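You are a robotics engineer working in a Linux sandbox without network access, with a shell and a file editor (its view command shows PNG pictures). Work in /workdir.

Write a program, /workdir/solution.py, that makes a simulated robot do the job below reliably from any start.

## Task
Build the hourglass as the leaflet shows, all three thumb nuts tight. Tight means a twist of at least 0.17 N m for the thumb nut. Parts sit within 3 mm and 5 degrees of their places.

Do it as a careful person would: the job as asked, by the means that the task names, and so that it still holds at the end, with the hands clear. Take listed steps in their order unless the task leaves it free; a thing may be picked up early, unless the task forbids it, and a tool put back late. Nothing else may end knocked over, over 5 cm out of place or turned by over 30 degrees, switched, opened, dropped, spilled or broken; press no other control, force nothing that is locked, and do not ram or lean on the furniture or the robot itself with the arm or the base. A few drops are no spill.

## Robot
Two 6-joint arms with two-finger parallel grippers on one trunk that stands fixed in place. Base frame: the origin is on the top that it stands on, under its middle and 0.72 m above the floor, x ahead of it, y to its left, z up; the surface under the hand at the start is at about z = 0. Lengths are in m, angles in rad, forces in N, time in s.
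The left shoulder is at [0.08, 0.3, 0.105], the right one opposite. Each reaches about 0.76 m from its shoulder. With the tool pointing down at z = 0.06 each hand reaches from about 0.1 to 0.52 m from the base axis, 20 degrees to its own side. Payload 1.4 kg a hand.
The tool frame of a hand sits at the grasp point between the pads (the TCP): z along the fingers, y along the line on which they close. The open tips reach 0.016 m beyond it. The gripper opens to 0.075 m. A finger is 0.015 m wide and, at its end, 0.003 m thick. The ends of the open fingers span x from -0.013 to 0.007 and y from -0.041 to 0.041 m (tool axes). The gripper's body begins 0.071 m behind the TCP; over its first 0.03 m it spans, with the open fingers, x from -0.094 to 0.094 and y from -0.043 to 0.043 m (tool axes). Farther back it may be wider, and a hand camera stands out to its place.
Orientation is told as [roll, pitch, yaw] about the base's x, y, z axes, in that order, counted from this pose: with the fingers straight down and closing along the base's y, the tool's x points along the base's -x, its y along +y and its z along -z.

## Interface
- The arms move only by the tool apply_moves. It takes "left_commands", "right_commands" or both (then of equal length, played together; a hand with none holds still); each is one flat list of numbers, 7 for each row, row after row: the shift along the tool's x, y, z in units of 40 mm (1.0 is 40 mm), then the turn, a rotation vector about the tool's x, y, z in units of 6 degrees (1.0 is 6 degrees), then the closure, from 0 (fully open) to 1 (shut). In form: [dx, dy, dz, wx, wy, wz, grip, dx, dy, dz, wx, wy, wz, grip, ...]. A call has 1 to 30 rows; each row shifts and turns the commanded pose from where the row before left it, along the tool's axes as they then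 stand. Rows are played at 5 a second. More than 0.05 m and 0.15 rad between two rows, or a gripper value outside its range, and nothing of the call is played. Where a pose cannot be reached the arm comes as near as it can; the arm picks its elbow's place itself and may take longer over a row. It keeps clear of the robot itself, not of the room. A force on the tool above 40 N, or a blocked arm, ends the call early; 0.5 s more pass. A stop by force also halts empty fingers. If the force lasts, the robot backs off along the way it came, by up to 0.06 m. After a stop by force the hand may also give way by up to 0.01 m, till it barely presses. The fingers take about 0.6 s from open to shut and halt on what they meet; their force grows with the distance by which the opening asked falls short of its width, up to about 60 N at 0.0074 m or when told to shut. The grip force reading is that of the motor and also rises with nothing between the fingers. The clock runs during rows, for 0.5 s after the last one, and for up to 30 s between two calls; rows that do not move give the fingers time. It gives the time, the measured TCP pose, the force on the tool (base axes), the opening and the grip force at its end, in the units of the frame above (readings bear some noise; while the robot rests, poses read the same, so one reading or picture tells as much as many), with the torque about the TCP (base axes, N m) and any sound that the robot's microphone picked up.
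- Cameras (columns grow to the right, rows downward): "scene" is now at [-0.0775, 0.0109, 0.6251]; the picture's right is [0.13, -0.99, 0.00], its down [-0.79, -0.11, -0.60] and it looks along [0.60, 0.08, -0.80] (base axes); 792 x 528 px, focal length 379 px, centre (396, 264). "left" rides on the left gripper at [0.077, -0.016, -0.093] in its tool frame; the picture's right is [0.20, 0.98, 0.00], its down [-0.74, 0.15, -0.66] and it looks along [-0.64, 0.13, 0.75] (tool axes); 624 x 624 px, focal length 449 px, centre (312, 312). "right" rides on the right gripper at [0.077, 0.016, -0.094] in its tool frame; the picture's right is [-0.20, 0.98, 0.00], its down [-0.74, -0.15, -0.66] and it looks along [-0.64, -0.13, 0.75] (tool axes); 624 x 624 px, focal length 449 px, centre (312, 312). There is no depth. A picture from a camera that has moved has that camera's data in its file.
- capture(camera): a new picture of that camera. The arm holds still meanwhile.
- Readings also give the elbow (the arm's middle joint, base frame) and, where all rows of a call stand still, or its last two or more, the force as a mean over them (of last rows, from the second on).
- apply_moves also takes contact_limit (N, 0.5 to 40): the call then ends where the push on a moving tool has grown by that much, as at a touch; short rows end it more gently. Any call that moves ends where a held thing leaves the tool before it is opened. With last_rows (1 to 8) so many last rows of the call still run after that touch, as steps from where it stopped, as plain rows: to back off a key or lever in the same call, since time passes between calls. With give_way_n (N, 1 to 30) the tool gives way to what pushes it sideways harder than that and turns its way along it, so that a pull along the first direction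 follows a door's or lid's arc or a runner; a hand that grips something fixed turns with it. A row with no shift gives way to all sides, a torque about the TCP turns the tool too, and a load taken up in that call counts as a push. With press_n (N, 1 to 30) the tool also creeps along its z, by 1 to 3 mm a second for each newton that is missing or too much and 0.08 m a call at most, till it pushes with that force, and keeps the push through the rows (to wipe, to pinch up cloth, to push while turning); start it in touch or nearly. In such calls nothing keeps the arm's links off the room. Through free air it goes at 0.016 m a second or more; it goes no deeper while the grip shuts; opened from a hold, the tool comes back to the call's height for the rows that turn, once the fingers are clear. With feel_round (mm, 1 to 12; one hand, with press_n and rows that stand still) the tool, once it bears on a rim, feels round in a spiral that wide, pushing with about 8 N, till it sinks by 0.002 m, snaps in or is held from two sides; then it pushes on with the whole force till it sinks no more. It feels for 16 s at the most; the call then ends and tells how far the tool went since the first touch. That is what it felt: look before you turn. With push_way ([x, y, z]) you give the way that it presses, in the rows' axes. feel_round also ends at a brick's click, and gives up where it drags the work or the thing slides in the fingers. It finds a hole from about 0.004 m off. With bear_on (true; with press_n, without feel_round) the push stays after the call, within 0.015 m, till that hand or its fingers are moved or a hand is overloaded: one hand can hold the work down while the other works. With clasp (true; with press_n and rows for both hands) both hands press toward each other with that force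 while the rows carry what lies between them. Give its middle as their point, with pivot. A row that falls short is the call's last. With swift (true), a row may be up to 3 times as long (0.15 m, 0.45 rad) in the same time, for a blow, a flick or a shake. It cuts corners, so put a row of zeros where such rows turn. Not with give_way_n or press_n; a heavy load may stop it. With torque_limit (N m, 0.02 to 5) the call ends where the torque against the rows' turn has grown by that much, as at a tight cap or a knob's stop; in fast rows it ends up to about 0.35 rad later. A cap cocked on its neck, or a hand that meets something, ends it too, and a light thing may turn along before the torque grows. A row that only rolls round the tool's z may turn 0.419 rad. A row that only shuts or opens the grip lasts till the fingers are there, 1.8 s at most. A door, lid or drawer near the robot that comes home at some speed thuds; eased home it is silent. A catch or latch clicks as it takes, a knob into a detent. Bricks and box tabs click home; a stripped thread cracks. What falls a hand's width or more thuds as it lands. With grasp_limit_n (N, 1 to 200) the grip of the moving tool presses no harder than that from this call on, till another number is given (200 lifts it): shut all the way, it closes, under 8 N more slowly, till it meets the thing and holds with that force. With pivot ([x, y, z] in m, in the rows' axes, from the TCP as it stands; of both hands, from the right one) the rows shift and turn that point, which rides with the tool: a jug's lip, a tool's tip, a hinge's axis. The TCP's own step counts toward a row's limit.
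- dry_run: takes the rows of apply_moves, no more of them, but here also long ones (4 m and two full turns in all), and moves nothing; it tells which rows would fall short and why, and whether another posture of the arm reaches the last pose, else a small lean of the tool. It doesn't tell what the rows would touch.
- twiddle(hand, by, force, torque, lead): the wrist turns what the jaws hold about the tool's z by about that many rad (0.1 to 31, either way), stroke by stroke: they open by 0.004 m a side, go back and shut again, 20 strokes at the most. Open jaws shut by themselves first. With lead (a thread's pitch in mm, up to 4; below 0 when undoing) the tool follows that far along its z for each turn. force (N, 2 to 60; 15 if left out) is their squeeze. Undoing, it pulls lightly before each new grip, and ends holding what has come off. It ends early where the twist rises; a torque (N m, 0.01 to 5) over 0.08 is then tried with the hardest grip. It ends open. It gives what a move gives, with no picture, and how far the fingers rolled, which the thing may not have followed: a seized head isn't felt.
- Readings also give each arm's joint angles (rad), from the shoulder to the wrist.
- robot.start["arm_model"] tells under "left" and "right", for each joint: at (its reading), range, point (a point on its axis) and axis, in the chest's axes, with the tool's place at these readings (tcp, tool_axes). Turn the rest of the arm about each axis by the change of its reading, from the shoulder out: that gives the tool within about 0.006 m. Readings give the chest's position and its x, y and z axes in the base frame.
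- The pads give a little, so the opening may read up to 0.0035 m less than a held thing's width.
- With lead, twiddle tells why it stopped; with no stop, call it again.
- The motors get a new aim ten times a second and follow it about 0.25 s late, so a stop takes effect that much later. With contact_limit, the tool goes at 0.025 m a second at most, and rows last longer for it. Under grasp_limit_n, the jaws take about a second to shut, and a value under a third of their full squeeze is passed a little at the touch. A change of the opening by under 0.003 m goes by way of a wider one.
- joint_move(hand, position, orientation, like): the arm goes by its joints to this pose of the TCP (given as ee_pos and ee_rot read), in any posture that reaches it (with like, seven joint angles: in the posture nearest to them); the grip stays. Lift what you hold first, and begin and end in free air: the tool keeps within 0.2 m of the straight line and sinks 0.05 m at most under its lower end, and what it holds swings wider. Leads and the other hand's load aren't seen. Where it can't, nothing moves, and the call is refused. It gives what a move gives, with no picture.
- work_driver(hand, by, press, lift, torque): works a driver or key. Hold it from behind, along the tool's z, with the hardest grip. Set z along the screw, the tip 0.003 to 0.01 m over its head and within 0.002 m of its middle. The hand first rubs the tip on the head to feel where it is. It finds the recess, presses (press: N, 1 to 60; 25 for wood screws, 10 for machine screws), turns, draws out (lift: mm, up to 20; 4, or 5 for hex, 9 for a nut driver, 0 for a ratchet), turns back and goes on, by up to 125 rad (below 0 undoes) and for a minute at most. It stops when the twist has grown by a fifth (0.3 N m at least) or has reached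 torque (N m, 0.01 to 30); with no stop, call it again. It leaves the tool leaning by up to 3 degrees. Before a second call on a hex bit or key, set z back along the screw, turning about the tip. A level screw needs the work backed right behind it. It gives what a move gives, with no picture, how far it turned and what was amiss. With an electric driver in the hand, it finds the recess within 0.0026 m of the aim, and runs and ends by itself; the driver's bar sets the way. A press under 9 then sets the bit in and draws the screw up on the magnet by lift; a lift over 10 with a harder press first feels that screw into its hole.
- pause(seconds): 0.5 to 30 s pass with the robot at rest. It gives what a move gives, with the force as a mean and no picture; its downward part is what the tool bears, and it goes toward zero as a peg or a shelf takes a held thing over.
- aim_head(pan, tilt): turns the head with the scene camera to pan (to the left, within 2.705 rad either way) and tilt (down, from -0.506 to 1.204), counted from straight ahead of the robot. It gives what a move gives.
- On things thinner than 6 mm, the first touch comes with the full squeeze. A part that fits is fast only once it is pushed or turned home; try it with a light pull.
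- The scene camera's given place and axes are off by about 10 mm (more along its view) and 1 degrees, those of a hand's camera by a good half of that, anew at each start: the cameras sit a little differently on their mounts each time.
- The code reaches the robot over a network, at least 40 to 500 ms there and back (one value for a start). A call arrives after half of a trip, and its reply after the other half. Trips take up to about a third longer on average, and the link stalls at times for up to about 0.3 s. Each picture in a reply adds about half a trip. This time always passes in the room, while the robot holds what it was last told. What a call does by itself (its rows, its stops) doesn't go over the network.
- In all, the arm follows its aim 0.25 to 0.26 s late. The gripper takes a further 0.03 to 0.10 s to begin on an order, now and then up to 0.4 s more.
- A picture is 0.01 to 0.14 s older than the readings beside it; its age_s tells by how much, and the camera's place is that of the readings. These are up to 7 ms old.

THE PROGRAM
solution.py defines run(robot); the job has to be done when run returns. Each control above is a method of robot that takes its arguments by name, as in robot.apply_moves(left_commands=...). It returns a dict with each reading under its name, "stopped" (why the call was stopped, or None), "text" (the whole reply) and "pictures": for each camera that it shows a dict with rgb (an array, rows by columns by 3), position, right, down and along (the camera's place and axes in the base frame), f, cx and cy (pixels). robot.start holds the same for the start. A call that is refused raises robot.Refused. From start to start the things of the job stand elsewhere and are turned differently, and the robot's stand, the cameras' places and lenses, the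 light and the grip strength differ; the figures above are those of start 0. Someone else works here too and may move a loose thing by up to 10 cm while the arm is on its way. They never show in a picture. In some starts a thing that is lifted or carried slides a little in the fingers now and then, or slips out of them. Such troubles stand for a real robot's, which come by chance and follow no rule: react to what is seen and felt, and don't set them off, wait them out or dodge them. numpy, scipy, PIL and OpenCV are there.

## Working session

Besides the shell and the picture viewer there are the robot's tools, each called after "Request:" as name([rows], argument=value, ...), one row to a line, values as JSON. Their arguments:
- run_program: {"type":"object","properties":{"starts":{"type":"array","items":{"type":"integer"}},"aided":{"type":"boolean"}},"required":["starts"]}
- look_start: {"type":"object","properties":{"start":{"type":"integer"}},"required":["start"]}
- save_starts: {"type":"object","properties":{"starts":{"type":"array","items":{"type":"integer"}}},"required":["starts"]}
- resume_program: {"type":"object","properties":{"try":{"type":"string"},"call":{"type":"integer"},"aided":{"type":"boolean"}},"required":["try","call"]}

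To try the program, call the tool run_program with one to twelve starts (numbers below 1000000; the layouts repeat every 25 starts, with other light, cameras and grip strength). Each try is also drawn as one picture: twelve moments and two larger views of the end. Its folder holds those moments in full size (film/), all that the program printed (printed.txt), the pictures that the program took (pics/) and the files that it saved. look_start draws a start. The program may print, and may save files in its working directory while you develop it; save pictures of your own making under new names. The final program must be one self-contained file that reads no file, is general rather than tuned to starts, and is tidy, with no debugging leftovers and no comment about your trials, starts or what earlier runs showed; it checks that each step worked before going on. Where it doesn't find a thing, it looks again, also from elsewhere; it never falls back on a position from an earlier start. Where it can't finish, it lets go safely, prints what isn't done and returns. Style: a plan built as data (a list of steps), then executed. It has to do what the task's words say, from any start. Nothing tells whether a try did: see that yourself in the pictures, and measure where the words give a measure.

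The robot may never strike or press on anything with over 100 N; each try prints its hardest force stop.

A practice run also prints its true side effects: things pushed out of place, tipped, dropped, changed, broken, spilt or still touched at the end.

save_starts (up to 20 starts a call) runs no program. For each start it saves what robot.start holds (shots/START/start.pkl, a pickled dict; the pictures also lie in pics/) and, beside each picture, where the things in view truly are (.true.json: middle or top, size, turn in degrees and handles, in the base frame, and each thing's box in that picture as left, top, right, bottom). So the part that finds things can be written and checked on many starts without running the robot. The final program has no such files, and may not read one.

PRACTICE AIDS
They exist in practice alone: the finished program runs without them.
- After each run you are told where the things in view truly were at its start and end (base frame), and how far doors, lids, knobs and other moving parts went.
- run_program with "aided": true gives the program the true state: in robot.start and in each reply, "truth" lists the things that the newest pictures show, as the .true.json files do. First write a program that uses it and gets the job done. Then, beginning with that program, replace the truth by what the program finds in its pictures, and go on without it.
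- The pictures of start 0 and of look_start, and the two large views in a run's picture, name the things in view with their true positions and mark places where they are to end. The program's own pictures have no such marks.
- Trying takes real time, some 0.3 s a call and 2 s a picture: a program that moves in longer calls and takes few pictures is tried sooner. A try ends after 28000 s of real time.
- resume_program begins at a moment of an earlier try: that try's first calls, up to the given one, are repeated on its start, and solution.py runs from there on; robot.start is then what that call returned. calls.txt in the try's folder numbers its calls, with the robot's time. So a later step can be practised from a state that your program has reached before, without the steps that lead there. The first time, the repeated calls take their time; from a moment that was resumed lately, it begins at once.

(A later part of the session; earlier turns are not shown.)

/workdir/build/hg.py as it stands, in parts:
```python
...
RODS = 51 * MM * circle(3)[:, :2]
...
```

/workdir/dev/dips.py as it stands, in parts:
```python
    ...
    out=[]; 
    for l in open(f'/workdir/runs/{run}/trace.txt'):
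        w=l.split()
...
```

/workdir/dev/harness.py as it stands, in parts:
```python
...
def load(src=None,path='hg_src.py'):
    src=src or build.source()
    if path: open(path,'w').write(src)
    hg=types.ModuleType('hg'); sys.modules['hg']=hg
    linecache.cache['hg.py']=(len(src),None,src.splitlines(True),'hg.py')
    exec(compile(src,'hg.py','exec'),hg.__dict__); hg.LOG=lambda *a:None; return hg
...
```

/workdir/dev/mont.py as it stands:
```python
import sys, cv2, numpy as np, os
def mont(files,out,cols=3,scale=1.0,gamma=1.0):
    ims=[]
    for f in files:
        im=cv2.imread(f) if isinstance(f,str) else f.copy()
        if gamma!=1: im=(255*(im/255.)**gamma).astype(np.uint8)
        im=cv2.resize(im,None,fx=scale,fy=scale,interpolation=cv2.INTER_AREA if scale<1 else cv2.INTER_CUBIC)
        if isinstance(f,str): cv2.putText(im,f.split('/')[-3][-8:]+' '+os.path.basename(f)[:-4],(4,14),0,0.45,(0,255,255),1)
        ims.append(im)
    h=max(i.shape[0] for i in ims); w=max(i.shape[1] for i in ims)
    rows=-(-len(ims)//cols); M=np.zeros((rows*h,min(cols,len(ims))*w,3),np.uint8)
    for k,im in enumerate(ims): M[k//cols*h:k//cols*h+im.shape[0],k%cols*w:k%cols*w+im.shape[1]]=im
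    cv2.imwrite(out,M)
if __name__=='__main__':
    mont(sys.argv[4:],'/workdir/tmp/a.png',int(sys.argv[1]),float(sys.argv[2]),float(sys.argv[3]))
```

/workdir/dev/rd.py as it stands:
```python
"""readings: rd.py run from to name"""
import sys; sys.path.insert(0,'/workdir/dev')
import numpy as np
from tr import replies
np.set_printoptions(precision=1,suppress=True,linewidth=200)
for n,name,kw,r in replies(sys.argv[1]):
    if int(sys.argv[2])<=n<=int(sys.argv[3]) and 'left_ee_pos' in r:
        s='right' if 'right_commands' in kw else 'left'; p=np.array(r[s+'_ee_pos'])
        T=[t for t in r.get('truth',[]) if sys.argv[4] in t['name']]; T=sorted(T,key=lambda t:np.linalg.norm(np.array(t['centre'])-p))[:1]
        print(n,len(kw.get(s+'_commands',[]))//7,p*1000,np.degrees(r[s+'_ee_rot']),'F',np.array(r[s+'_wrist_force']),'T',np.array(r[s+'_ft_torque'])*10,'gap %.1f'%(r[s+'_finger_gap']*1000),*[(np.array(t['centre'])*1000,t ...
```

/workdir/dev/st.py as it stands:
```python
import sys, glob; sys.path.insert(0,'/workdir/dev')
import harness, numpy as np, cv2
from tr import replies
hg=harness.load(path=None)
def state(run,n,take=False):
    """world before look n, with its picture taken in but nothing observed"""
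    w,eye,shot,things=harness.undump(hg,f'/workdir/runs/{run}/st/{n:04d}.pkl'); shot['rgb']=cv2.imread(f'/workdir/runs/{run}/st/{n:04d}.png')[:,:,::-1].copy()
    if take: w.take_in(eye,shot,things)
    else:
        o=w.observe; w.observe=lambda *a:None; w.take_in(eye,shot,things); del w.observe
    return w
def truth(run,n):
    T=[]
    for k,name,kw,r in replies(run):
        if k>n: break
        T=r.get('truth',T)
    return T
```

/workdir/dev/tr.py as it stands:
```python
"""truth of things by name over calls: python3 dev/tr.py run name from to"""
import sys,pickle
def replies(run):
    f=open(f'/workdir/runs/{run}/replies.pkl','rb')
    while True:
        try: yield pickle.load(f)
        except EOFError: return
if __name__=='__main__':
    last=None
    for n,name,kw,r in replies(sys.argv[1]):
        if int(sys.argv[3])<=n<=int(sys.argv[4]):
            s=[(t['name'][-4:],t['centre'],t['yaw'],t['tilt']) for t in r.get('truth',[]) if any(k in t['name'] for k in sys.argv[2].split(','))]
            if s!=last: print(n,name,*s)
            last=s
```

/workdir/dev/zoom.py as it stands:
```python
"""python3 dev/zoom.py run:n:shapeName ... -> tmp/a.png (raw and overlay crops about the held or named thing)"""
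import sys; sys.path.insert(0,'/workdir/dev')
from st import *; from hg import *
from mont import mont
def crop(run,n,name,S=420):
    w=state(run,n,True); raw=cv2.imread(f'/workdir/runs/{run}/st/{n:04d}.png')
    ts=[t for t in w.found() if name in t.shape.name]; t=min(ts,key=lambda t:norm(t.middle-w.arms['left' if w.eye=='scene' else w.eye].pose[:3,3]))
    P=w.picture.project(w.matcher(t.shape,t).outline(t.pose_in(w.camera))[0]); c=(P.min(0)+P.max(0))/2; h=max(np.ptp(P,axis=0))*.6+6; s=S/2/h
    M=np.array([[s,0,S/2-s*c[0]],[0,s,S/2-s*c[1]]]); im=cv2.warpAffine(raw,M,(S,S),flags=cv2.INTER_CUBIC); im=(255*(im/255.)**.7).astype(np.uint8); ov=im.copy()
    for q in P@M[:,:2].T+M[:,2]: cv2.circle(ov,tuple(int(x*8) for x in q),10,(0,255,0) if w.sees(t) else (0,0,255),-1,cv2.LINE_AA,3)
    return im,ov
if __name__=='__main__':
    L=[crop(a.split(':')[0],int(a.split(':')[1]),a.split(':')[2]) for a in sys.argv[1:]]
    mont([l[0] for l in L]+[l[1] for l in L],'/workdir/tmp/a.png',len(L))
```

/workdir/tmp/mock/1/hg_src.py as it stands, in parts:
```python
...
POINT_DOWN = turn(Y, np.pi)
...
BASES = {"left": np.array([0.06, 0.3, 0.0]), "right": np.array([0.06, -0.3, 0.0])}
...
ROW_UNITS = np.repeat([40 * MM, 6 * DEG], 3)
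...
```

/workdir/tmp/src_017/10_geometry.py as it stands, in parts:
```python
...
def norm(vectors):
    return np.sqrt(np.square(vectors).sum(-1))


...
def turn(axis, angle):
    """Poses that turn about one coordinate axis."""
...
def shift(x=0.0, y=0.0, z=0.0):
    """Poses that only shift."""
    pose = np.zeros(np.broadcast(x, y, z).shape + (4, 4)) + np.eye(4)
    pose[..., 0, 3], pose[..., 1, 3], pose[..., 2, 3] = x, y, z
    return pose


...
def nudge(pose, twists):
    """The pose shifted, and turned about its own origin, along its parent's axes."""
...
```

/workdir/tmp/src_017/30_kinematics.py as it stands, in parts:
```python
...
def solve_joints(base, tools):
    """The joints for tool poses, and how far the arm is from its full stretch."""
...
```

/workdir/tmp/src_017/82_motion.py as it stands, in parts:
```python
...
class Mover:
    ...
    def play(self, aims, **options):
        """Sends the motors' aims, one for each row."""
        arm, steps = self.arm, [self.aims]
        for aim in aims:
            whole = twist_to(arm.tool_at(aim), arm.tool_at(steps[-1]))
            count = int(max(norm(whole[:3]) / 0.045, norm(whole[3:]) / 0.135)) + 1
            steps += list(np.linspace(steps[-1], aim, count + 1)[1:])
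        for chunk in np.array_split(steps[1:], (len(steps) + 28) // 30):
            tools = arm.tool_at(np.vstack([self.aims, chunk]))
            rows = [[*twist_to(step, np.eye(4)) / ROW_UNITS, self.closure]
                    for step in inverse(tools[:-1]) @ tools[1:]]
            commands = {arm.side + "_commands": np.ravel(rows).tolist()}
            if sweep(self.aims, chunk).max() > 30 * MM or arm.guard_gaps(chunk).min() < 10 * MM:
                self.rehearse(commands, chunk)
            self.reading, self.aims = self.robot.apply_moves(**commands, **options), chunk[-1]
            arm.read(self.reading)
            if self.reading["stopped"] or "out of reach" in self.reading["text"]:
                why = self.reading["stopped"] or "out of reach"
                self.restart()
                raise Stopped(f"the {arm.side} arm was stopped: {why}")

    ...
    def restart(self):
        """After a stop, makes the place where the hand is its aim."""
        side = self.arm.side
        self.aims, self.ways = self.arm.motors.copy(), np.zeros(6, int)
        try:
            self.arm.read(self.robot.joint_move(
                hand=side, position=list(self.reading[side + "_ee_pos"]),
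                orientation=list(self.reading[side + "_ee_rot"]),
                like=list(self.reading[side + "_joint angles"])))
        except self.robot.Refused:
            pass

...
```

View /workdir/tmp/a.png

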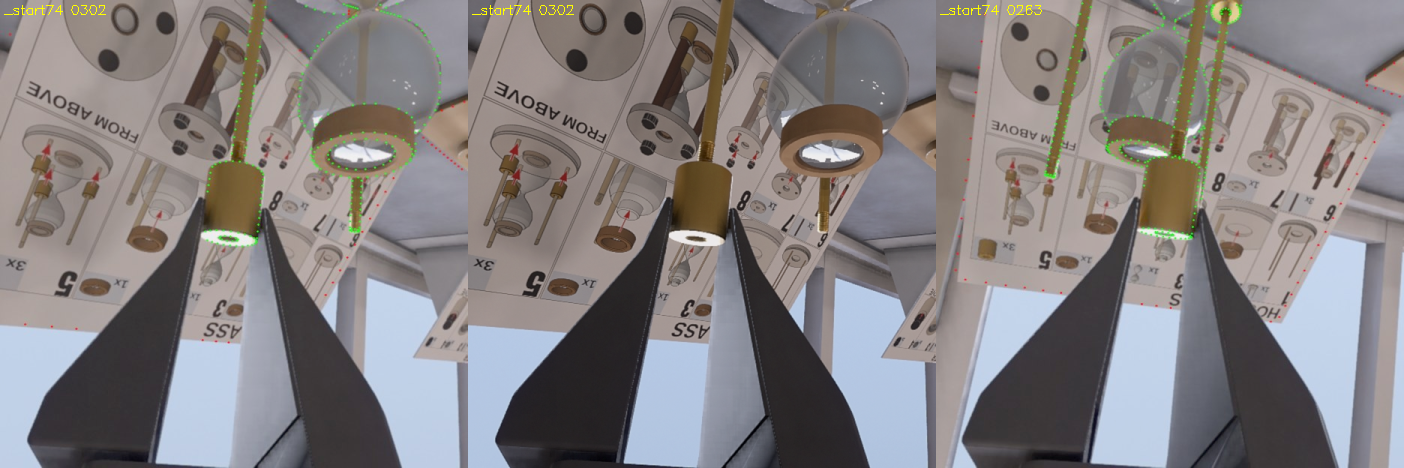

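```bash
cd /workdir; python3 dev/rd.py 017_start74 288 305 collar; python3 dev/rd.py 017_start74 324 328 collar;  python3 - <<'E'
import sys; sys.path.insert(0,'/workdir/dev')
from st import *
for t in truth('017_start74',303):
    if 'foot' in t['name']: print(t)
from hg import *
print(RODS)
E
```

```text
288 24 [360.6 -24.  227.1] [  6.7 -32.4 -23.3] F [ 0.5 -0.6  0.2] T [-0.4  0.5  0.1] gap 19.6 (array([352., -38., 214.]), -47.0, 1) 
291 7 [362.3 -22.2 212.9] [  7.7 -31.3 -23.8] F [ 0.8 -2.1  0.4] T [-0.3 -0.1  0. ] gap 19.6 (array([352., -38., 199.]), -47.0, 0) 
293 2 [363.7 -20.  211.1] [  9.7 -30.7 -27.8] F [ 1.2 -1.3  1.4] T [ 0.2  0.5 -0.1] gap 19.6 (array([353., -35., 197.]), -50.0, 2) 
294 2 [362.4 -18.4 210.8] [  9.6 -30.8 -27.4] F [ 1.3 -2.1  1.3] T [-0.1  0.1 -0.3] gap 19.6 (array([352., -33., 197.]), -49.0, 2) 
295 2 [363.6 -20.6 211.4] [  8.9 -31.4 -26.6] F [ 0.5 -1.9  1.2] T [ 0.1  0.3 -0.2] gap 19.6 (array([353., -36., 198.]), -49.0, 1) 
296 2 [363.  -19.5 210.2] [  9.  -31.3 -26.5] F [ 0.9 -2.   1.6] T [-0.1  0.9 -0.2] gap 19.6 (array([352., -35., 197.]), -49.0, 1) 
297 2 [363.1 -19.9 210.3] [  8.4 -31.6 -25.1] F [ 2.3 -2.   0.8] T [ 0.   0.3 -0.2] gap 19.6 (array([353., -35., 197.]), -48.0, 0) 
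298 2 [362.1 -18.7 213.9] [  8.1 -32.  -24.9] F [ 1.1 -1.6  1.6] T [0.2 0.4 0.1] gap 19.6 (array([352., -34., 200.]), -48.0, 0) 
299 2 [361.5 -19.7 212.1] [  7.5 -31.9 -23.2] F [-0.6 -0.3 -0.2] T [ 0.   0.5 -0.4] gap 19.6 (array([351., -35., 198.]), -46.0, 1) 
301 2 [363.  -19.  212.5] [  7.2 -32.5 -21.1] F [ 0.  -0.4  1.1] T [ 0.3  0.  -0.4] gap 19.6 (array([353., -34., 199.]), -44.0, 1) 
303 4 [363.4 -18.6 210.8] [  7.4 -32.5 -21. ] F [0.4 0.1 0.3] T [-0.4  0.2 -0.2] gap 19.6 (array([353., -34., 197.]), -44.0, 1) 
304 2 [363.8 -17.7 211.2] [  7.5 -32.7 -21. ] F [ 1.  -1.2 -0.5] T [-0.2 -0.1 -0.2] gap 19.6 (array([354., -33., 197.]), -44.0, 1) 
324 2 [363.9 -19.4 214.3] [  8.6 -30.2 -25.9] F [-2.   2.6 -2.7] T [-0.2 -0.3 -0.1] gap 19.6 (array([353., -34., 200.]), -48.0, 1) 
325 2 [364.2 -19.9 213.9] [  8.4 -30.3 -25.5] F [-1.5  2.4 -2.7] T [ 0.1 -0.5 -0.2] gap 19.6 (array([353., -34., 199.]), -48.0, 1) 
327 4 [364.6 -20.8 211.3] [  8.6 -29.9 -25.5] F [-1.6  0.7 -0.5] T [-0.4 -0.5  0.1] gap 19.6 (array([354., -35., 197.]), -48.0, 1) 
328 2 [364.6 -19.9 213.8] [  8.2 -30.4 -25.3] F [-0.6  0.5 -1.8] T [ 0.1 -0.3  0.1] gap 19.6 (array([354., -35., 199.]), -48.0, 1) 
{'name': 'marble foot', 'centre': [0.371, 0.014, 0.092], 'size': [0.134, 0.134, 0.184], 'yaw': 42.0, 'tilt': 0, 'foot_top_z': [0.0, 0.184]}
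[[ 0.051  0.   ]
 [-0.025  0.044]
 [-0.026 -0.044]]
```

```bash
cd /workdir; cat > dev/dipxy.py <<'E'
"""true xy of the held thing at each dip: dipxy.py run from to name"""
import sys,re; sys.path.insert(0,'/workdir/dev')
import numpy as np, collections
from tr import replies
run,a,b,name=sys.argv[1],int(sys.argv[2]),int(sys.argv[3]),sys.argv[4]
D={int(l.split()[0]):l.split('dip')[1].strip() for l in open(f'/workdir/runs/{run}/trace.txt') if ' dip ' in l and a<=int(l.split()[0])<=b}
out=[]
for n,nm,kw,r in replies(run):
    if n in D:
        s='right' if 'right_commands' in kw else 'left'; p=np.array(r[s+'_ee_pos'])
        t=min([t for t in r['truth'] if name in t['name']],key=lambda t:np.linalg.norm(np.array(t['centre'])-p))
        out.append((*[round(x*1000) for x in t['centre']],t['tilt']))
if len(out)<30: print(out)
print(sorted(collections.Counter(o[:2] for o in out).items()))
E
python3 dev/dipxy.py 017_start74 290 2600 collar; grep -n "def look\|def take_in\|def observe" src/*.py; cat src/20_shapes.py | sed -n 95,250p
```

```text
[((350, -34), 2), ((350, -32), 1), ((351, -36), 1), ((351, -35), 2), ((351, -34), 3), ((351, -33), 1), ((352, -36), 2), ((352, -35), 2), ((352, -34), 5), ((352, -33), 3), ((352, -32), 1), ((353, -36), 2), ((353, -35), 3), ((353, -34), 6), ((353, -33), 3), ((353, -32), 2), ((354, -37), 1), ((354, -36), 3), ((354, -35), 5), ((354, -34), 8), ((354, -33), 1), ((355, -38), 1), ((355, -36), 5), ((355, -35), 8), ((355, -34), 4), ((356, -39), 1), ((356, -38), 3), ((356, -36), 4), ((356, -35), 3), ((356, -34), 3), ((357, -38), 1), ((357, -36), 1), ((357, -35), 1), ((358, -37), 1)]
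src/40_vision.py:58:    def lookup(self, image, x, y, z):
src/50_estimate.py:156:    def looks(self, camera):
src/70_world.py:103:    def look(self, eye, things=None):
src/70_world.py:107:    def take_in(self, eye, shot, things=None):
src/70_world.py:163:    def observe(self, thing, only_if_sure=False):
        self.balls = np.vstack([self.balls, np.c_[centres, np.full(len(centres), radius)]])
        return self

    def pillar(self, radius, low, high, at=(0, 0)):
        """Takes up the room of an upright cylinder."""
        self.solids.append(Solid.prism([(radius, low), (radius, high)], at,
                                       16 if radius > 0.03 else 8))
        size = min(radius, (high - low) / 2)
        if size > 0.7 * radius:
            count = int((high - low) / max(radius, 5 * MM)) + 1
            heights = np.linspace(low + 0.7 * size, high - 0.7 * size, count)
            return self.add_balls([[*at, z] for z in heights], radius)
        for ring in np.arange(radius - size, 0.01, -3 * size):
            self.add_balls(circle(int(4.5 * ring / size)) * ring + [*at, low + size], size)
        return self

    def outline(self, eye):
        """Points of the outline seen from the eye, with the normals that lie across it.

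        The third result marks the points that border on the background.
        """
        points, tangents, faces = self.edges[:, 0], self.edges[:, 1], self.edges[:, 2:]
        rays = unit(eye - points)
        facing = dot(faces, rays[:, None])
        across = unit(cross(rays, tangents))
        across *= np.where(dot(across, faces.sum(1)) < 0, -1, 1)[:, None]
        border = facing.min(1) < 0
        shown = np.where(self.crisp, facing.max(1) > 0.12, border & (facing.max(1) > 0))

        axis, (radius, z, outward, upward) = self.flanks[:, :2], self.flanks[:, 2:].T
        away = eye[:2] - axis
        cosine = (radius - upward / outward * (eye[2] - z)) / (norm(away) + 1e-9)
        grazed = np.tile(abs(cosine) < 0.97, 2)
        half = np.arccos(np.clip(cosine, -1, 1))
        angles = (heading(away) + np.array([half, -half])).reshape(2, -1, 1)
        out = np.concatenate([np.cos(angles), np.sin(angles), 0 * angles], -1)
        limbs = (out * radius[:, None] + np.c_[axis, z]).reshape(-1, 3)
        normals = (out * outward[:, None] + UP * upward[:, None]).reshape(-1, 3)
        points = np.vstack([points[shown], limbs[grazed]])
        kept = slice(None) if self.glass is None else ~self.against_glass(eye, points)
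        return (points[kept], np.vstack([across[shown], normals[grazed]])[kept],
                np.r_[border[shown], np.ones(grazed.sum(), bool)][kept])

    def against_glass(self, eye, points):
        """Which points have the glass body in front of or behind them."""
        spots = points + np.linspace(-0.12, 0.12, 41)[:, None, None] * unit(eye - points)
        radii = np.interp(spots[..., 2], *self.glass.T[::-1], left=0, right=0)
        return (norm(spots[..., :2]) < radii - 0.5 * MM).any(0)

    def patches(self, eye):
        """Points that show the tint to the eye."""
        points, normals = self.skin[:, 0], self.skin[:, 1]
        points = points[dot(normals, unit(eye - points)) > 0.45]
        return points[::1 + len(points) // 30]


def tube(name, radius, bore, height, tint, spacing, mass):
    shape = Shape(name, height * MM, radius * MM, tint, spacing * MM, mass)
    shape.lathe([(bore, 1), (bore, 0), (radius, 0), (radius, height), (bore, height),
                 (bore, height - 1)])
    return shape.pillar(radius * MM, 0, height * MM)


def make_foot():
    shape = Shape("marble foot", ROD_TOP, 67 * MM, "brass", 7 * MM, 0.9)
    shape.lathe([(67, 0), (67, 18), (21, 18), (21, 13)], tinted=False)
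    shape.pillar(67 * MM, 0, FOOT_HEIGHT)
    for rod in RODS:
        shape.lathe([(2.5, 20), (2.5, 146)], rod)
        shape.lathe([(2.5, 146), (2.5, 184), (0, 184)], rod, spacing=3.5 * MM)
        shape.pillar(2.5 * MM, FOOT_HEIGHT, ROD_TOP, rod)
    return shape


def make_top():
    shape = Shape("marble top", 12 * MM, 67 * MM, "brass", 6 * MM, 0.45)
    shape.lathe([(60, 0), (67, 0), (67, 12), (15.5, 12), (15.5, 10)], tinted=False)
    for rod in RODS:
        shape.lathe([(5.7, 12), (3.5, 12)], rod)
        shape.rim(5.7 * MM, 12 * MM, (0, 1), (0, 1), rod, 3 * MM)
    return shape.pillar(67 * MM, 0, 12 * MM)


def make_cork():
    shape = Shape("cork ring", 12 * MM, 20 * MM, "cork", 4 * MM, 0.003)
    shape.lathe([(13, 0), (19.1, 0), (20.1, 1), (20.1, 11), (19.1, 12), (13, 12)])
    shape.crisp |= abs(shape.edges[:, 0, 2] - 6 * MM) > 5.5 * MM
    for z, up in ((1, -1), (11, 1)):
        shape.rim(13 * MM, z * MM, (0, up), (0, up), (0, 0), shape.spacing)
    return shape.pillar(20 * MM, 0, 12 * MM)


def make_bulb():
    half = [(0, 0), (10.5, 0), (12, 1.2), (12, 11.1), (23.4, 14.1), (27.7, 21.3), (28.2, 34.3),
            (23.7, 47), (9.4, 65.3), (3.2, 72.2)]
    profile = half + [(radius, 152 - z) for radius, z in half[::-1]]
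    shape = Shape("glass bulb", 152 * MM, 27.5 * MM, "sand", 4 * MM, 0.15).lathe(profile)
    shape.glass = np.array(profile) * MM
    shape.skin = shape.skin[abs(shape.skin[:, 0, 2] - 28 * MM) < 14 * MM]
    for flip, base in ((1, 0), (-1, shape.height)):
        shape.solids.append(Solid.prism([(r * MM, base + flip * z * MM) for r, z in half[4:]]))
        for radius, z in ((12, 7), (27.5, 33), (20, 47), (10, 63)):
            shape.add_balls([0, 0, base + flip * z * MM], radius * MM)
    return shape


def make_nut():
    shape = Shape("thumb nut", 18 * MM, 12.2 * MM, "black", 2.5 * MM, 0.01)
    shape.lathe([(4, 0), (12.2, 0), (12.2, 11.5), (10.5, 14), (7.5, 16.3), (4, 17.6), (0, 18)])
    return shape.pillar(12.2 * MM, 0, 18 * MM)


def make_leaflet():
    """It faces along its y axis; its frame lies under the middle of its lower edge."""
    across, along = np.array([-0.42, 0, 0]), np.array([0, -0.153, 0.263])
    shape = Shape("leaflet", 0.265, 0.21, "paper", 20 * MM).sheet(-across / 2, across, along)
    behind = -10 * MM * unit(cross(across, along))
    spots = itertools.product(np.linspace(-0.48, 0.48, 21), np.linspace(0.03, 0.97, 14))
    return shape.add_balls([a * across + b * along + behind for a, b in spots], 12 * MM)


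def make_board():
    shape = Shape("parts board", BOARD_HEIGHT, 0.11, "wood", 10 * MM)
    shape.sheet(np.array([-0.09, -0.07, BOARD_HEIGHT]), np.array([0.18, 0, 0]),
                np.array([0, 0.14, 0]))
    spots = itertools.product(np.linspace(-0.085, 0.085, 13), np.linspace(-0.065, 0.065, 10), [0])
    return shape.add_balls(list(spots), 2 * MM)


def make_plant():
    shape = Shape("plant", 0.21, 0.07, "leaf", 8 * MM)
    shape.lathe([(20, 0), (45, 0), (45, 50), (41, 50)], tinted=False).lathe([(9, 55), (7, 105)])
    crown = [[out * 8 * MM + z * UP, out] for out in circle(8) for z in (0.15, 0.17)]
    shape.skin = np.vstack([shape.skin, crown])
    shape.pillar(45 * MM, 0, 50 * MM)
    return shape.add_balls([0, 0, 0.09], 0.03).add_balls([0, 0, 0.15], 0.075)


def make_fingertips():
    """The edges that a hand's camera sees of its own open fingers, in the tool's frame."""
    shape = Shape("fingertips", 16 * MM, 40 * MM, "black", 1.2 * MM)
    front = unit(np.array([1.0, 0, -1]))
    for side in (1, -1):
        for ends in (((4.5, 37.5, 14.55), (-4.5, 37.5, 14.25)),
                     ((-10.7, 37.5, 8), (-19.9, 37.5, -3)), ((6.6, 40.2, 13), (6.6, 43.3, -4))):
            shape.line(*np.array(ends) * [MM, side * MM, MM], front, front)
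    return shape


FOOT, TOP, CORK, BULB, NUT = make_foot(), make_top(), make_cork(), make_bulb(), make_nut()
COLLAR = tube("brass collar", 9.8, 3.3, 25, "brass", 2.5, 0.06)
COLUMN = tube("walnut column", 8, 3.3, 118, "walnut", 4, 0.015)
LEAFLET, BOARD, PLANT = make_leaflet(), make_board(), make_plant()
OPEN_FINGERS = make_fingertips()
DISC = Shape("marble disc", 15 * MM, 67 * MM, "marble", 9 * MM).lathe(
    [(67, 14), (67, 15), (19, 15), (19, 14)])
```

```bash
cd /workdir; python3 - <<'E'
import sys,collections; sys.path.insert(0,'/workdir/dev')
import numpy as np
from tr import replies
run='017_start74'
D={int(l.split()[0]):l.split('dip')[1].strip() for l in open(f'/workdir/runs/{run}/trace.txt') if ' dip ' in l and 290<=int(l.split()[0])}
zs=[]
for n,nm,kw,r in replies(run):
    if n in D:
        p=np.array(r['left_ee_pos']); t=min([t for t in r['truth'] if 'collar' in t['name']],key=lambda t:np.linalg.norm(np.array(t['centre'])-p))
        c=[round(x*1000) for x in t['centre']]; zs.append(c[2])
        if c[0] in (355,354) and c[1] in (-35,-34): print(n,c,t['tilt'],t['size'],D[n][:70])
print(collections.Counter(zs))
E
ls runs/017_start74/film; python3 dev/zoom.py 017_start74:305:collar 017_start74:329:collar 017_start74:266:collar
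```

```text
327 [354, -35, 197] 1 [0.021, 0.021, 0.025] [0.001 0.   ] 0.006 -0.0009928 [ 0.007  0.038 -0.031  0.016  0.008 -0.
478 [355, -35, 200] 2 [0.021, 0.021, 0.025] [0.003 0.   ] 0.006 -0.004078 [ 0.004  0.042 -0.033  0.01  -0.006 -0.0
516 [355, -34, 197] 2 [0.021, 0.021, 0.025] [0.002 0.001] 0.006 -0.0005194 [ 0.003  0.034 -0.02   0.012 -0.008 -0.
551 [355, -35, 196] 3 [0.021, 0.021, 0.025] [ 0.002 -0.001] 0.006 -0.0009185 [ 0.004  0.025 -0.004 -0.001 -0.001  
638 [354, -34, 198] 2 [0.021, 0.021, 0.025] [0.002 0.   ] 0.006 -0.002665 [ 0.004  0.044 -0.043  0.025 -0.004  0.0
894 [355, -35, 193] 3 [0.021, 0.021, 0.025] [0.002 0.001] 0.006 0.001857 [ 0.008  0.029 -0.031  0.016  0.013 -0.00
955 [354, -34, 198] 2 [0.021, 0.021, 0.025] [0. 0.] 0.006 -0.002934 [-0.001  0.042 -0.039  0.021  0.013  0.006]
964 [354, -35, 200] 2 [0.021, 0.021, 0.025] [0.001 0.   ] 0.006 -0.005158 [-0.002  0.037 -0.038  0.016  0.006 -0.0
982 [354, -34, 197] 4 [0.021, 0.021, 0.025] [0.002 0.   ] 0.006 -0.001856 [-0.001  0.043 -0.032  0.024  0.007  0.0
1045 [354, -35, 198] 1 [0.021, 0.021, 0.025] [ 0.001 -0.001] 0.006 -0.002493 [ 0.     0.05  -0.047  0.025 -0.002 -0
1284 [355, -35, 197] 2 [0.021, 0.021, 0.025] [0.001 0.   ] 0.006 -0.001376 [-0.     0.033 -0.032  0.016 -0.003  0.0
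1322 [355, -35, 201] 2 [0.021, 0.021, 0.025] [0.002 0.   ] 0.006 -0.005594 [-0.     0.043 -0.051  0.031 -0.006 -0.0
1368 [354, -34, 198] 3 [0.021, 0.021, 0.025] [0.001 0.001] 0.006 -0.002644 [ 0.002  0.052 -0.077  0.034 -0.006 -0.0
1438 [354, -35, 199] 3 [0.021, 0.021, 0.025] [-0.001  0.001] 0.006 -0.00366 [-0.     0.045 -0.066  0.04  -0.002  0.
1652 [355, -35, 199] 1 [0.021, 0.021, 0.025] [0.001 0.   ] 0.006 -0.004104 [ 0.002  0.044 -0.055  0.019 -0.004 -0.0
1686 [355, -34, 199] 3 [0.021, 0.021, 0.025] [0.002 0.   ] 0.006 -0.003731 [ 0.     0.05  -0.073  0.044 -0.001  0.0
1743 [354, -34, 197] 1 [0.021, 0.021, 0.025] [0.001 0.001] 0.006 -0.002042 [ 0.007  0.042 -0.048  0.023 -0.003  0.0
1961 [355, -35, 201] 1 [0.021, 0.021, 0.025] [0.001 0.   ] 0.006 -0.005413 [ 0.005  0.045 -0.056  0.023 -0.004  0.0
1997 [355, -35, 200] 2 [0.021, 0.021, 0.025] [0.002 0.   ] 0.006 -0.004638 [ 0.004  0.051 -0.056  0.028 -0.002 -0.0
2027 [354, -34, 199] 4 [0.021, 0.021, 0.025] [0.001 0.001] 0.006 -0.003648 [ 0.004  0.046 -0.072  0.029  0.013 -0.0
2038 [354, -35, 197] 4 [0.021, 0.021, 0.025] [ 0.001 -0.001] 0.006 -0.002433 [ 0.004  0.04  -0.07   0.036  0.015  0
2188 [355, -34, 204] 2 [0.021, 0.021, 0.025] [0.002 0.001] 0.006 -0.00868 [ 0.006  0.059 -0.093  0.048  0.003  0.01
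2230 [354, -34, 200] 0 [0.021, 0.021, 0.025] [0.001 0.   ] 0.006 -0.004746 [ 0.008  0.049 -0.07   0.038 -0.002  0.0
2263 [355, -34, 198] 2 [0.021, 0.021, 0.025] [0.002 0.   ] 0.006 -0.002786 [ 0.005  0.052 -0.092  0.051 -0.001 -0.0
2320 [354, -34, 203] 2 [0.021, 0.021, 0.025] [0.001 0.001] 0.006 -0.006785 [ 0.005  0.051 -0.092  0.035  0.002 -0.0
Counter({197: 19, 198: 18, 199: 16, 200: 15, 201: 7, 196: 5, 204: 3, 190: 2, 206: 2, 193: 1, 202: 1, 203: 1, 212: 1, 213: 1, 214: 1})
00_0s.png
01_55s.png
02_180s.png
03_356s.png
04_586s.png
05_891s.png
06_1218s.png
07_1719s.png
08_2007s.png
09_2343s.png
10_2841s.png
11_3234s.png
```

View /workdir/tmp/a.png

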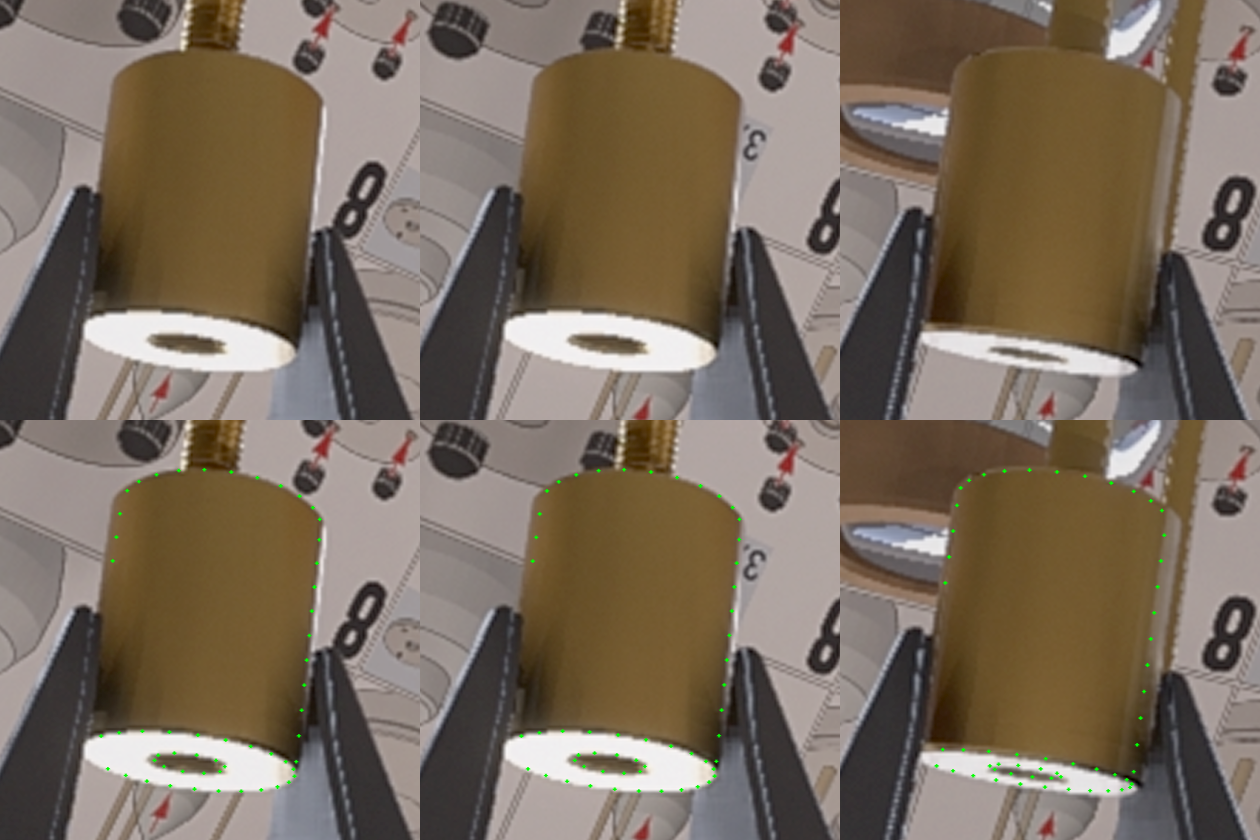

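```bash
cd /workdir; cat src/30_kinematics.py; python3 - <<'E'
import sys,collections; sys.path.insert(0,'/workdir/dev')
import numpy as np
from tr import replies
run='017_start74'
for n,nm,kw,r in replies(run):
    if n in (288,291,293,294,299,301,303,304,327,478,638,1368,2188,2263): print(n,r['left_joint angles'],r['left_elbow'], [l for l in r['text'].split('\n') if 'reach' in l or 'short' in l or 'near' in l])
    if n==2188: print(r['text'])
E
```

```text
# -------------------------------------------------------------- kinematics
# Joints: base turn, shoulder, elbow, wrist pitch, wrist yaw, roll.

SHOULDER, UPPER_ARM, FOREARM, BEND = (0.02, 0.0, 0.105), 0.264, 0.2522, 0.2402
WRIST, HAND, CRANK = 0.074, 0.166, 0.044
CHAIN = [(shift(), Z), (shift(*SHOULDER), Y), (shift(z=UPPER_ARM) @ turn(Y, -BEND), Y),
         (shift(z=FOREARM) @ turn(Y, BEND), Y), (shift(z=WRIST), X), (shift(), Z)]
TOOL = len(CHAIN)
LOWEST = np.array([-2.55, -1.536, 0.035, -1.536, -1.536, -2.059])
HIGHEST = np.array([2.55, 2.059, 3.054, 1.536, 1.536, 2.059])
POINT_DOWN = turn(Y, np.pi)
FULL_GAP = 75 * MM
PAD = np.array([0.5 * MM, 0, 9 * MM])   # the spot of the fingertips that bears on a part


def link_frames(base, joints):
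    """The frames of the six links and of the tool."""
    frame, frames = shift(*base), []
    for i, (offset, axis) in enumerate(CHAIN):
        frame = frame @ offset @ turn(axis, joints[..., i])
        frames.append(frame)
    return np.stack(frames + [frame @ shift(CRANK, 0, HAND)], -3)


def joint_twists(base, joints):
    """One column for each joint: its motion as a twist about the base's origin."""
    frames = link_frames(base, joints)
    axes = np.array([frames[i, :3, axis] for i, (_, axis) in enumerate(CHAIN)])
    return np.vstack([cross(frames[:TOOL, :3, 3], axes).T, axes.T])


def solve_joints(base, tools):
    """The joints for tool poses, and how far the arm is from its full stretch."""
    wrist = (tools @ shift(-CRANK, 0, -HAND))[..., :3, 3] - base
    azimuth = heading(wrist)
    along = (turn(Z, -azimuth) @ tools)[..., :3, 2]
    pitch = np.arctan2(along[..., 0], along[..., 2]) % (2 * np.pi)
    yaw = -np.arcsin(np.clip(along[..., 1], -1, 1))
    out = norm(wrist[..., :2]) - SHOULDER[0] - WRIST * np.sin(pitch)
    up = wrist[..., 2] - SHOULDER[2] - WRIST * np.cos(pitch)
    cosine = (out ** 2 + up ** 2 - UPPER_ARM ** 2 - FOREARM ** 2) / (2 * UPPER_ARM * FOREARM)
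    fold = np.arccos(np.clip(cosine, -1, 1))
    shoulder = np.arctan2(out, up) - np.arctan2(FOREARM * np.sin(fold),
                                                UPPER_ARM + FOREARM * np.cos(fold))
    rest = turn(X, -yaw) @ turn(Y, -pitch) @ turn(Z, -azimuth) @ tools
    joints = np.stack([azimuth, shoulder, fold + BEND, pitch - shoulder - fold - BEND, yaw,
                       heading(rest[..., :3, 0])], -1)
    return joints, 5 * (0.995 - cosine)


def hand_axes(azimuth, tilt):
    """Fingers leaning toward the azimuth; the camera is below for a positive tilt."""
    return turn(Z, azimuth) @ turn(Y, -np.asarray(tilt)) @ POINT_DOWN


def finger(sections, side):
    """A stretch of a finger from (z, least x, thickness) sections in mm."""
    return Solid([[x * MM, side * y * MM, z * MM] for z, least, thickness in sections
                  for x in (least, 7) for y in (0, thickness)])


FINGERTIPS = {side: finger([(16, -7, 3), (-12, -28, 7)], side) for side in (1, -1)}
FINGER_ROOTS = {side: finger([(-12, -28, 7), (-56, -90, 25), (-70, -94, 25)], side)
                for side in (1, -1)}
PALM = Solid.box((-0.094, 0.008), (-0.043, 0.043), (-0.1, -0.07))
MOTOR = Solid.prism([(0.03, -0.2), (0.03, -0.1)], (-CRANK, 0))
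LINKS = [(1, Solid.box((-0.035, 0.035), (-0.045, 0.045), (-0.03, UPPER_ARM + 0.03))),
         (2, Solid.box((-0.075, 0.03), (-0.035, 0.035), (-0.02, FOREARM + 0.02))),
         (3, Solid.box((-0.095, 0.03), (-0.033, 0.033), (-0.03, WRIST + 0.033)))]
CAMERA_STALK = Solid([[x + dx, y, z + dz] for x, z in ((-0.015, -0.125), (0.085, -0.112))
                      for y in (-0.014, 0.014) for dx, dz in ((0, -0.007), (0, 0.007))])
288 [0.918, 0.525, 0.0, 0.775, 1.389, 1.943, 0.461] [0.1535, 0.1789, 0.3317] []
291 [0.913, 0.515, 0.0, 0.848, 1.347, 1.943, 0.452] [0.1524, 0.1831, 0.3339] []
293 [0.913, 0.513, 0.0, 0.86, 1.339, 1.943, 0.394] [0.1507, 0.1812, 0.3352] []
294 [0.913, 0.497, 0.0, 0.887, 1.328, 1.943, 0.398] [0.1486, 0.1824, 0.3374] []
299 [0.913, 0.485, 0.0, 0.902, 1.316, 1.948, 0.461] [0.144, 0.188, 0.3392] []
301 [0.913, 0.483, 0.0, 0.906, 1.314, 1.963, 0.492] [0.144, 0.188, 0.3392] []
303 [0.913, 0.485, 0.0, 0.909, 1.312, 1.969, 0.494] [0.144, 0.188, 0.3392] []
304 [0.911, 0.48, 0.0, 0.916, 1.307, 1.97, 0.494] [0.146, 0.1912, 0.3372] []
327 [0.906, 0.543, 0.0, 0.805, 1.379, 1.932, 0.424] [0.1583, 0.1774, 0.3297] []
478 [0.908, 0.593, 0.0, 0.7, 1.463, 1.962, 0.538] [0.1625, 0.1692, 0.3244] []
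638 [0.908, 0.602, 0.0, 0.689, 1.464, 1.941, 0.45] [0.1653, 0.167, 0.3241] []
1368 [0.89, 0.592, 0.0, 0.709, 1.445, 1.878, 0.374] [0.1656, 0.1705, 0.3266] []
2188 [0.888, 0.621, 0.0, 0.632, 1.489, 1.88, 0.375] [0.1675, 0.1642, 0.3178] []
time_s: 2746.1
left_ee_pos: [0.3663, -0.021, 0.219]
left_ee_rot: [0.135, -0.483, -0.483]
left_wrist_force: [-0.2, 1.5, -2.1]
left_ft_torque: [-0.01, 0.0, 0.01]
left_finger_gap: 0.0192
left_gripper_force: 16.7
left_joint angles: [0.888, 0.621, 0.0, 0.632, 1.489, 1.88, 0.375]
left_elbow: [0.1675, 0.1642, 0.3178]
right_ee_pos: [0.3341, -0.3029, 0.2996]
right_ee_rot: [-0.005, -0.581, -0.021]
right_wrist_force: [-0.7, 0.6, -0.1]
right_ft_torque: [0.01, 0.0, 0.01]
right_finger_gap: 0.0751
right_gripper_force: 0.0
right_joint angles: [-0.003, -0.141, 0.0, 1.276, 1.428, 1.587, 0.014]
right_elbow: [0.0405, -0.2984, 0.3652]
left joints allow a turn about the tool's z of: [2.443, -1.745]
chest position: [-0.0002, 0.0001, 0.1048]
chest axes: [[1.0, 0.0, 0.0], [0.0, 1.0, 0.0], [0.0, 0.0, 1.0]]
head pan, tilt: [-0.017, 0.873]
2263 [0.878, 0.569, 0.0, 0.752, 1.414, 1.85, 0.365] [0.165, 0.1748, 0.3264] []
```

```bash
cd /workdir; cat > dev/lagall.py <<'E'
"""commanded pose integrated from the rows vs measured, in joint space"""
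import sys,glob,pickle; sys.path.insert(0,'/workdir/dev')
import harness, numpy as np
from tr import replies
hg=harness.load(path=None); from hg import *
def pose(r,s):
    a,b,c=r[s+'_ee_rot']; return shift(*r[s+'_ee_pos'])@turn(Z,c)@turn(Y,b)@turn(X,a)@POINT_DOWN
def series(run,s='left'):
    cmd=None; out=[]
    for n,nm,kw,r in replies(run):
        if s+'_ee_pos' not in r: continue
        if nm=='joint_move' and kw['hand']==s or cmd is None: cmd=pose(r,s); continue
        if nm=='apply_moves' and s+'_commands' in kw:
            for row in np.reshape(kw[s+'_commands'],(-1,7)): cmd=cmd@nudge(np.eye(4),row[:6]*ROW_UNITS)
            if r['stopped']: cmd=pose(r,s); continue
            out.append((n,cmd,pose(r,s),r))
    return out
if __name__=='__main__':
    for n,c,p,r in series(sys.argv[1]):
        if int(sys.argv[2])<=n<=int(sys.argv[3]):
            a=solve_joints(BASES['left'],c)[0]; m=solve_joints(BASES['left'],p)[0]
            print(n,'aim',a,'lag',((a-m)*1000).round(),'F',r['left_wrist_force'])
E
python3 dev/lagall.py 017_start74 286 330
```

```text
288 aim [-0.915  0.556  0.786  1.402 -0.355 -0.477] lag [  3.  32.   8.  15.  16. -18.] F [0.5, -0.6, 0.2]
291 aim [-0.9    0.504  0.878  1.333 -0.355 -0.449] lag [ 13. -11.  28. -14.  16.   4.] F [0.8, -2.1, 0.4]
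293 aim [-0.9    0.503  0.878  1.333 -0.355 -0.392] lag [12. -9. 14. -4. 15.  1.] F [1.2, -1.3, 1.4]
294 aim [-0.9    0.497  0.888  1.333 -0.355 -0.42 ] lag [ 12.  -3.   5.   4.  16. -22.] F [1.3, -2.1, 1.3]
295 aim [-0.9    0.493  0.888  1.315 -0.356 -0.43 ] lag [ 12.  -5.   1.  -2.  15. -23.] F [0.5, -1.9, 1.2]
296 aim [-0.9    0.486  0.914  1.315 -0.355 -0.431] lag [ 12.  -7.  16.   2.  17. -21.] F [0.9, -2.0, 1.6]
297 aim [-0.9    0.481  0.914  1.315 -0.36  -0.454] lag [ 11.  -9.  10.   6.  15. -24.] F [2.3, -2.0, 0.8]
298 aim [-0.9    0.476  0.913  1.316 -0.359 -0.456] lag [ 11.  -4.   9.   5.  14. -25.] F [1.1, -1.6, 1.6]
299 aim [-0.901  0.507  0.916  1.314 -0.365 -0.479] lag [ 12.  22.  13.  -1.  13. -19.] F [-0.6, -0.3, -0.2]
301 aim [-0.901  0.507  0.916  1.315 -0.383 -0.516] lag [ 11.  21.  15.  -3.  11. -23.] F [0.0, -0.4, 1.1]
303 aim [-0.902  0.524  0.917  1.314 -0.383 -0.516] lag [ 10.  40.   6.   2.  14. -21.] F [0.4, 0.1, 0.3]
304 aim [-0.9    0.47   0.913  1.316 -0.382 -0.516] lag [ 11.  -9.  -6.  10.  18. -22.] F [1.0, -1.2, -0.5]
306 aim [-0.9    0.467  0.912  1.294 -0.383 -0.538] lag [ 10.  -6.  -8.  -2.  17. -22.] F [0.9, -0.2, -0.2]
307 aim [-0.9    0.463  0.951  1.294 -0.383 -0.549] lag [ 11.  -7.  13.  -2.  18. -19.] F [1.6, -1.6, 0.9]
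308 aim [-0.9    0.459  0.95   1.283 -0.383 -0.529] lag [ 11. -11.  11.  -5.  20.  -0.] F [1.3, -2.4, 0.4]
309 aim [-0.9    0.453  0.962  1.283 -0.383 -0.556] lag [ 11.  -9.  13.   1.  19. -25.] F [1.0, -1.8, 1.0]
310 aim [-0.9    0.451  0.962  1.283 -0.386 -0.569] lag [ 10.  -6.   9.   1.  16. -26.] F [1.3, -2.5, 0.3]
311 aim [-0.9    0.451  0.962  1.274 -0.386 -0.572] lag [ 10.  -8.  12. -11.  17. -16.] F [0.6, -1.2, -0.1]
312 aim [-0.9    0.451  0.962  1.274 -0.389 -0.583] lag [ 10.  -4.   4.   3.  15. -17.] F [1.7, -2.4, 1.0]
315 aim [-0.893  0.54   0.84   1.375 -0.327 -0.448] lag [ 15.  31. -13.  20.  37.   0.] F [-1.6, 2.9, -2.2]
316 aim [-0.893  0.552  0.826  1.375 -0.327 -0.413] lag [ 16.  40. -25.  20.  38.   1.] F [-0.4, 2.1, -2.4]
317 aim [-0.893  0.561  0.815  1.374 -0.327 -0.413] lag [ 15.  34. -18.  15.  37.  -1.] F [-1.5, 2.7, -2.5]
319 aim [-0.893  0.561  0.81   1.374 -0.327 -0.407] lag [15. 29. -7. 12. 37.  3.] F [-2.0, 2.1, -2.5]
320 aim [-0.893  0.561  0.81   1.382 -0.327 -0.432] lag [ 15.  30.  -8.  20.  37. -21.] F [-1.3, 0.7, -1.0]
321 aim [-0.893  0.561  0.81   1.389 -0.327 -0.441] lag [ 14.  31. -11.  28.  38. -21.] F [-0.3, 0.1, -1.0]
322 aim [-0.893  0.561  0.81   1.396 -0.327 -0.445] lag [ 14.  32. -13.  26.  36. -20.] F [-1.1, 1.2, -1.2]
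323 aim [-0.893  0.563  0.804  1.396 -0.327 -0.42 ] lag [ 14.  32. -15.  22.  34.   2.] F [-1.8, 1.4, -2.5]
324 aim [-0.893  0.566  0.797  1.395 -0.327 -0.408] lag [ 13.  32. -13.  17.  33.   8.] F [-2.0, 2.6, -2.7]
325 aim [-0.893  0.569  0.794  1.395 -0.327 -0.441] lag [ 12.  35. -18.  21.  33. -19.] F [-1.5, 2.4, -2.7]
327 aim [-0.893  0.585  0.796  1.394 -0.327 -0.441] lag [ 12.  39.  -7.  14.  34. -16.] F [-1.6, 0.7, -0.5]
328 aim [-0.891  0.526  0.79   1.398 -0.327 -0.441] lag [ 12.  -4. -28.  28.  32. -18.] F [-0.6, 0.5, -1.8]
330 aim [-0.891  0.524  0.79   1.408 -0.327 -0.473] lag [ 12.  -9.  -3.  17.  32. -19.] F [0.3, 0.9, -2.4]
```

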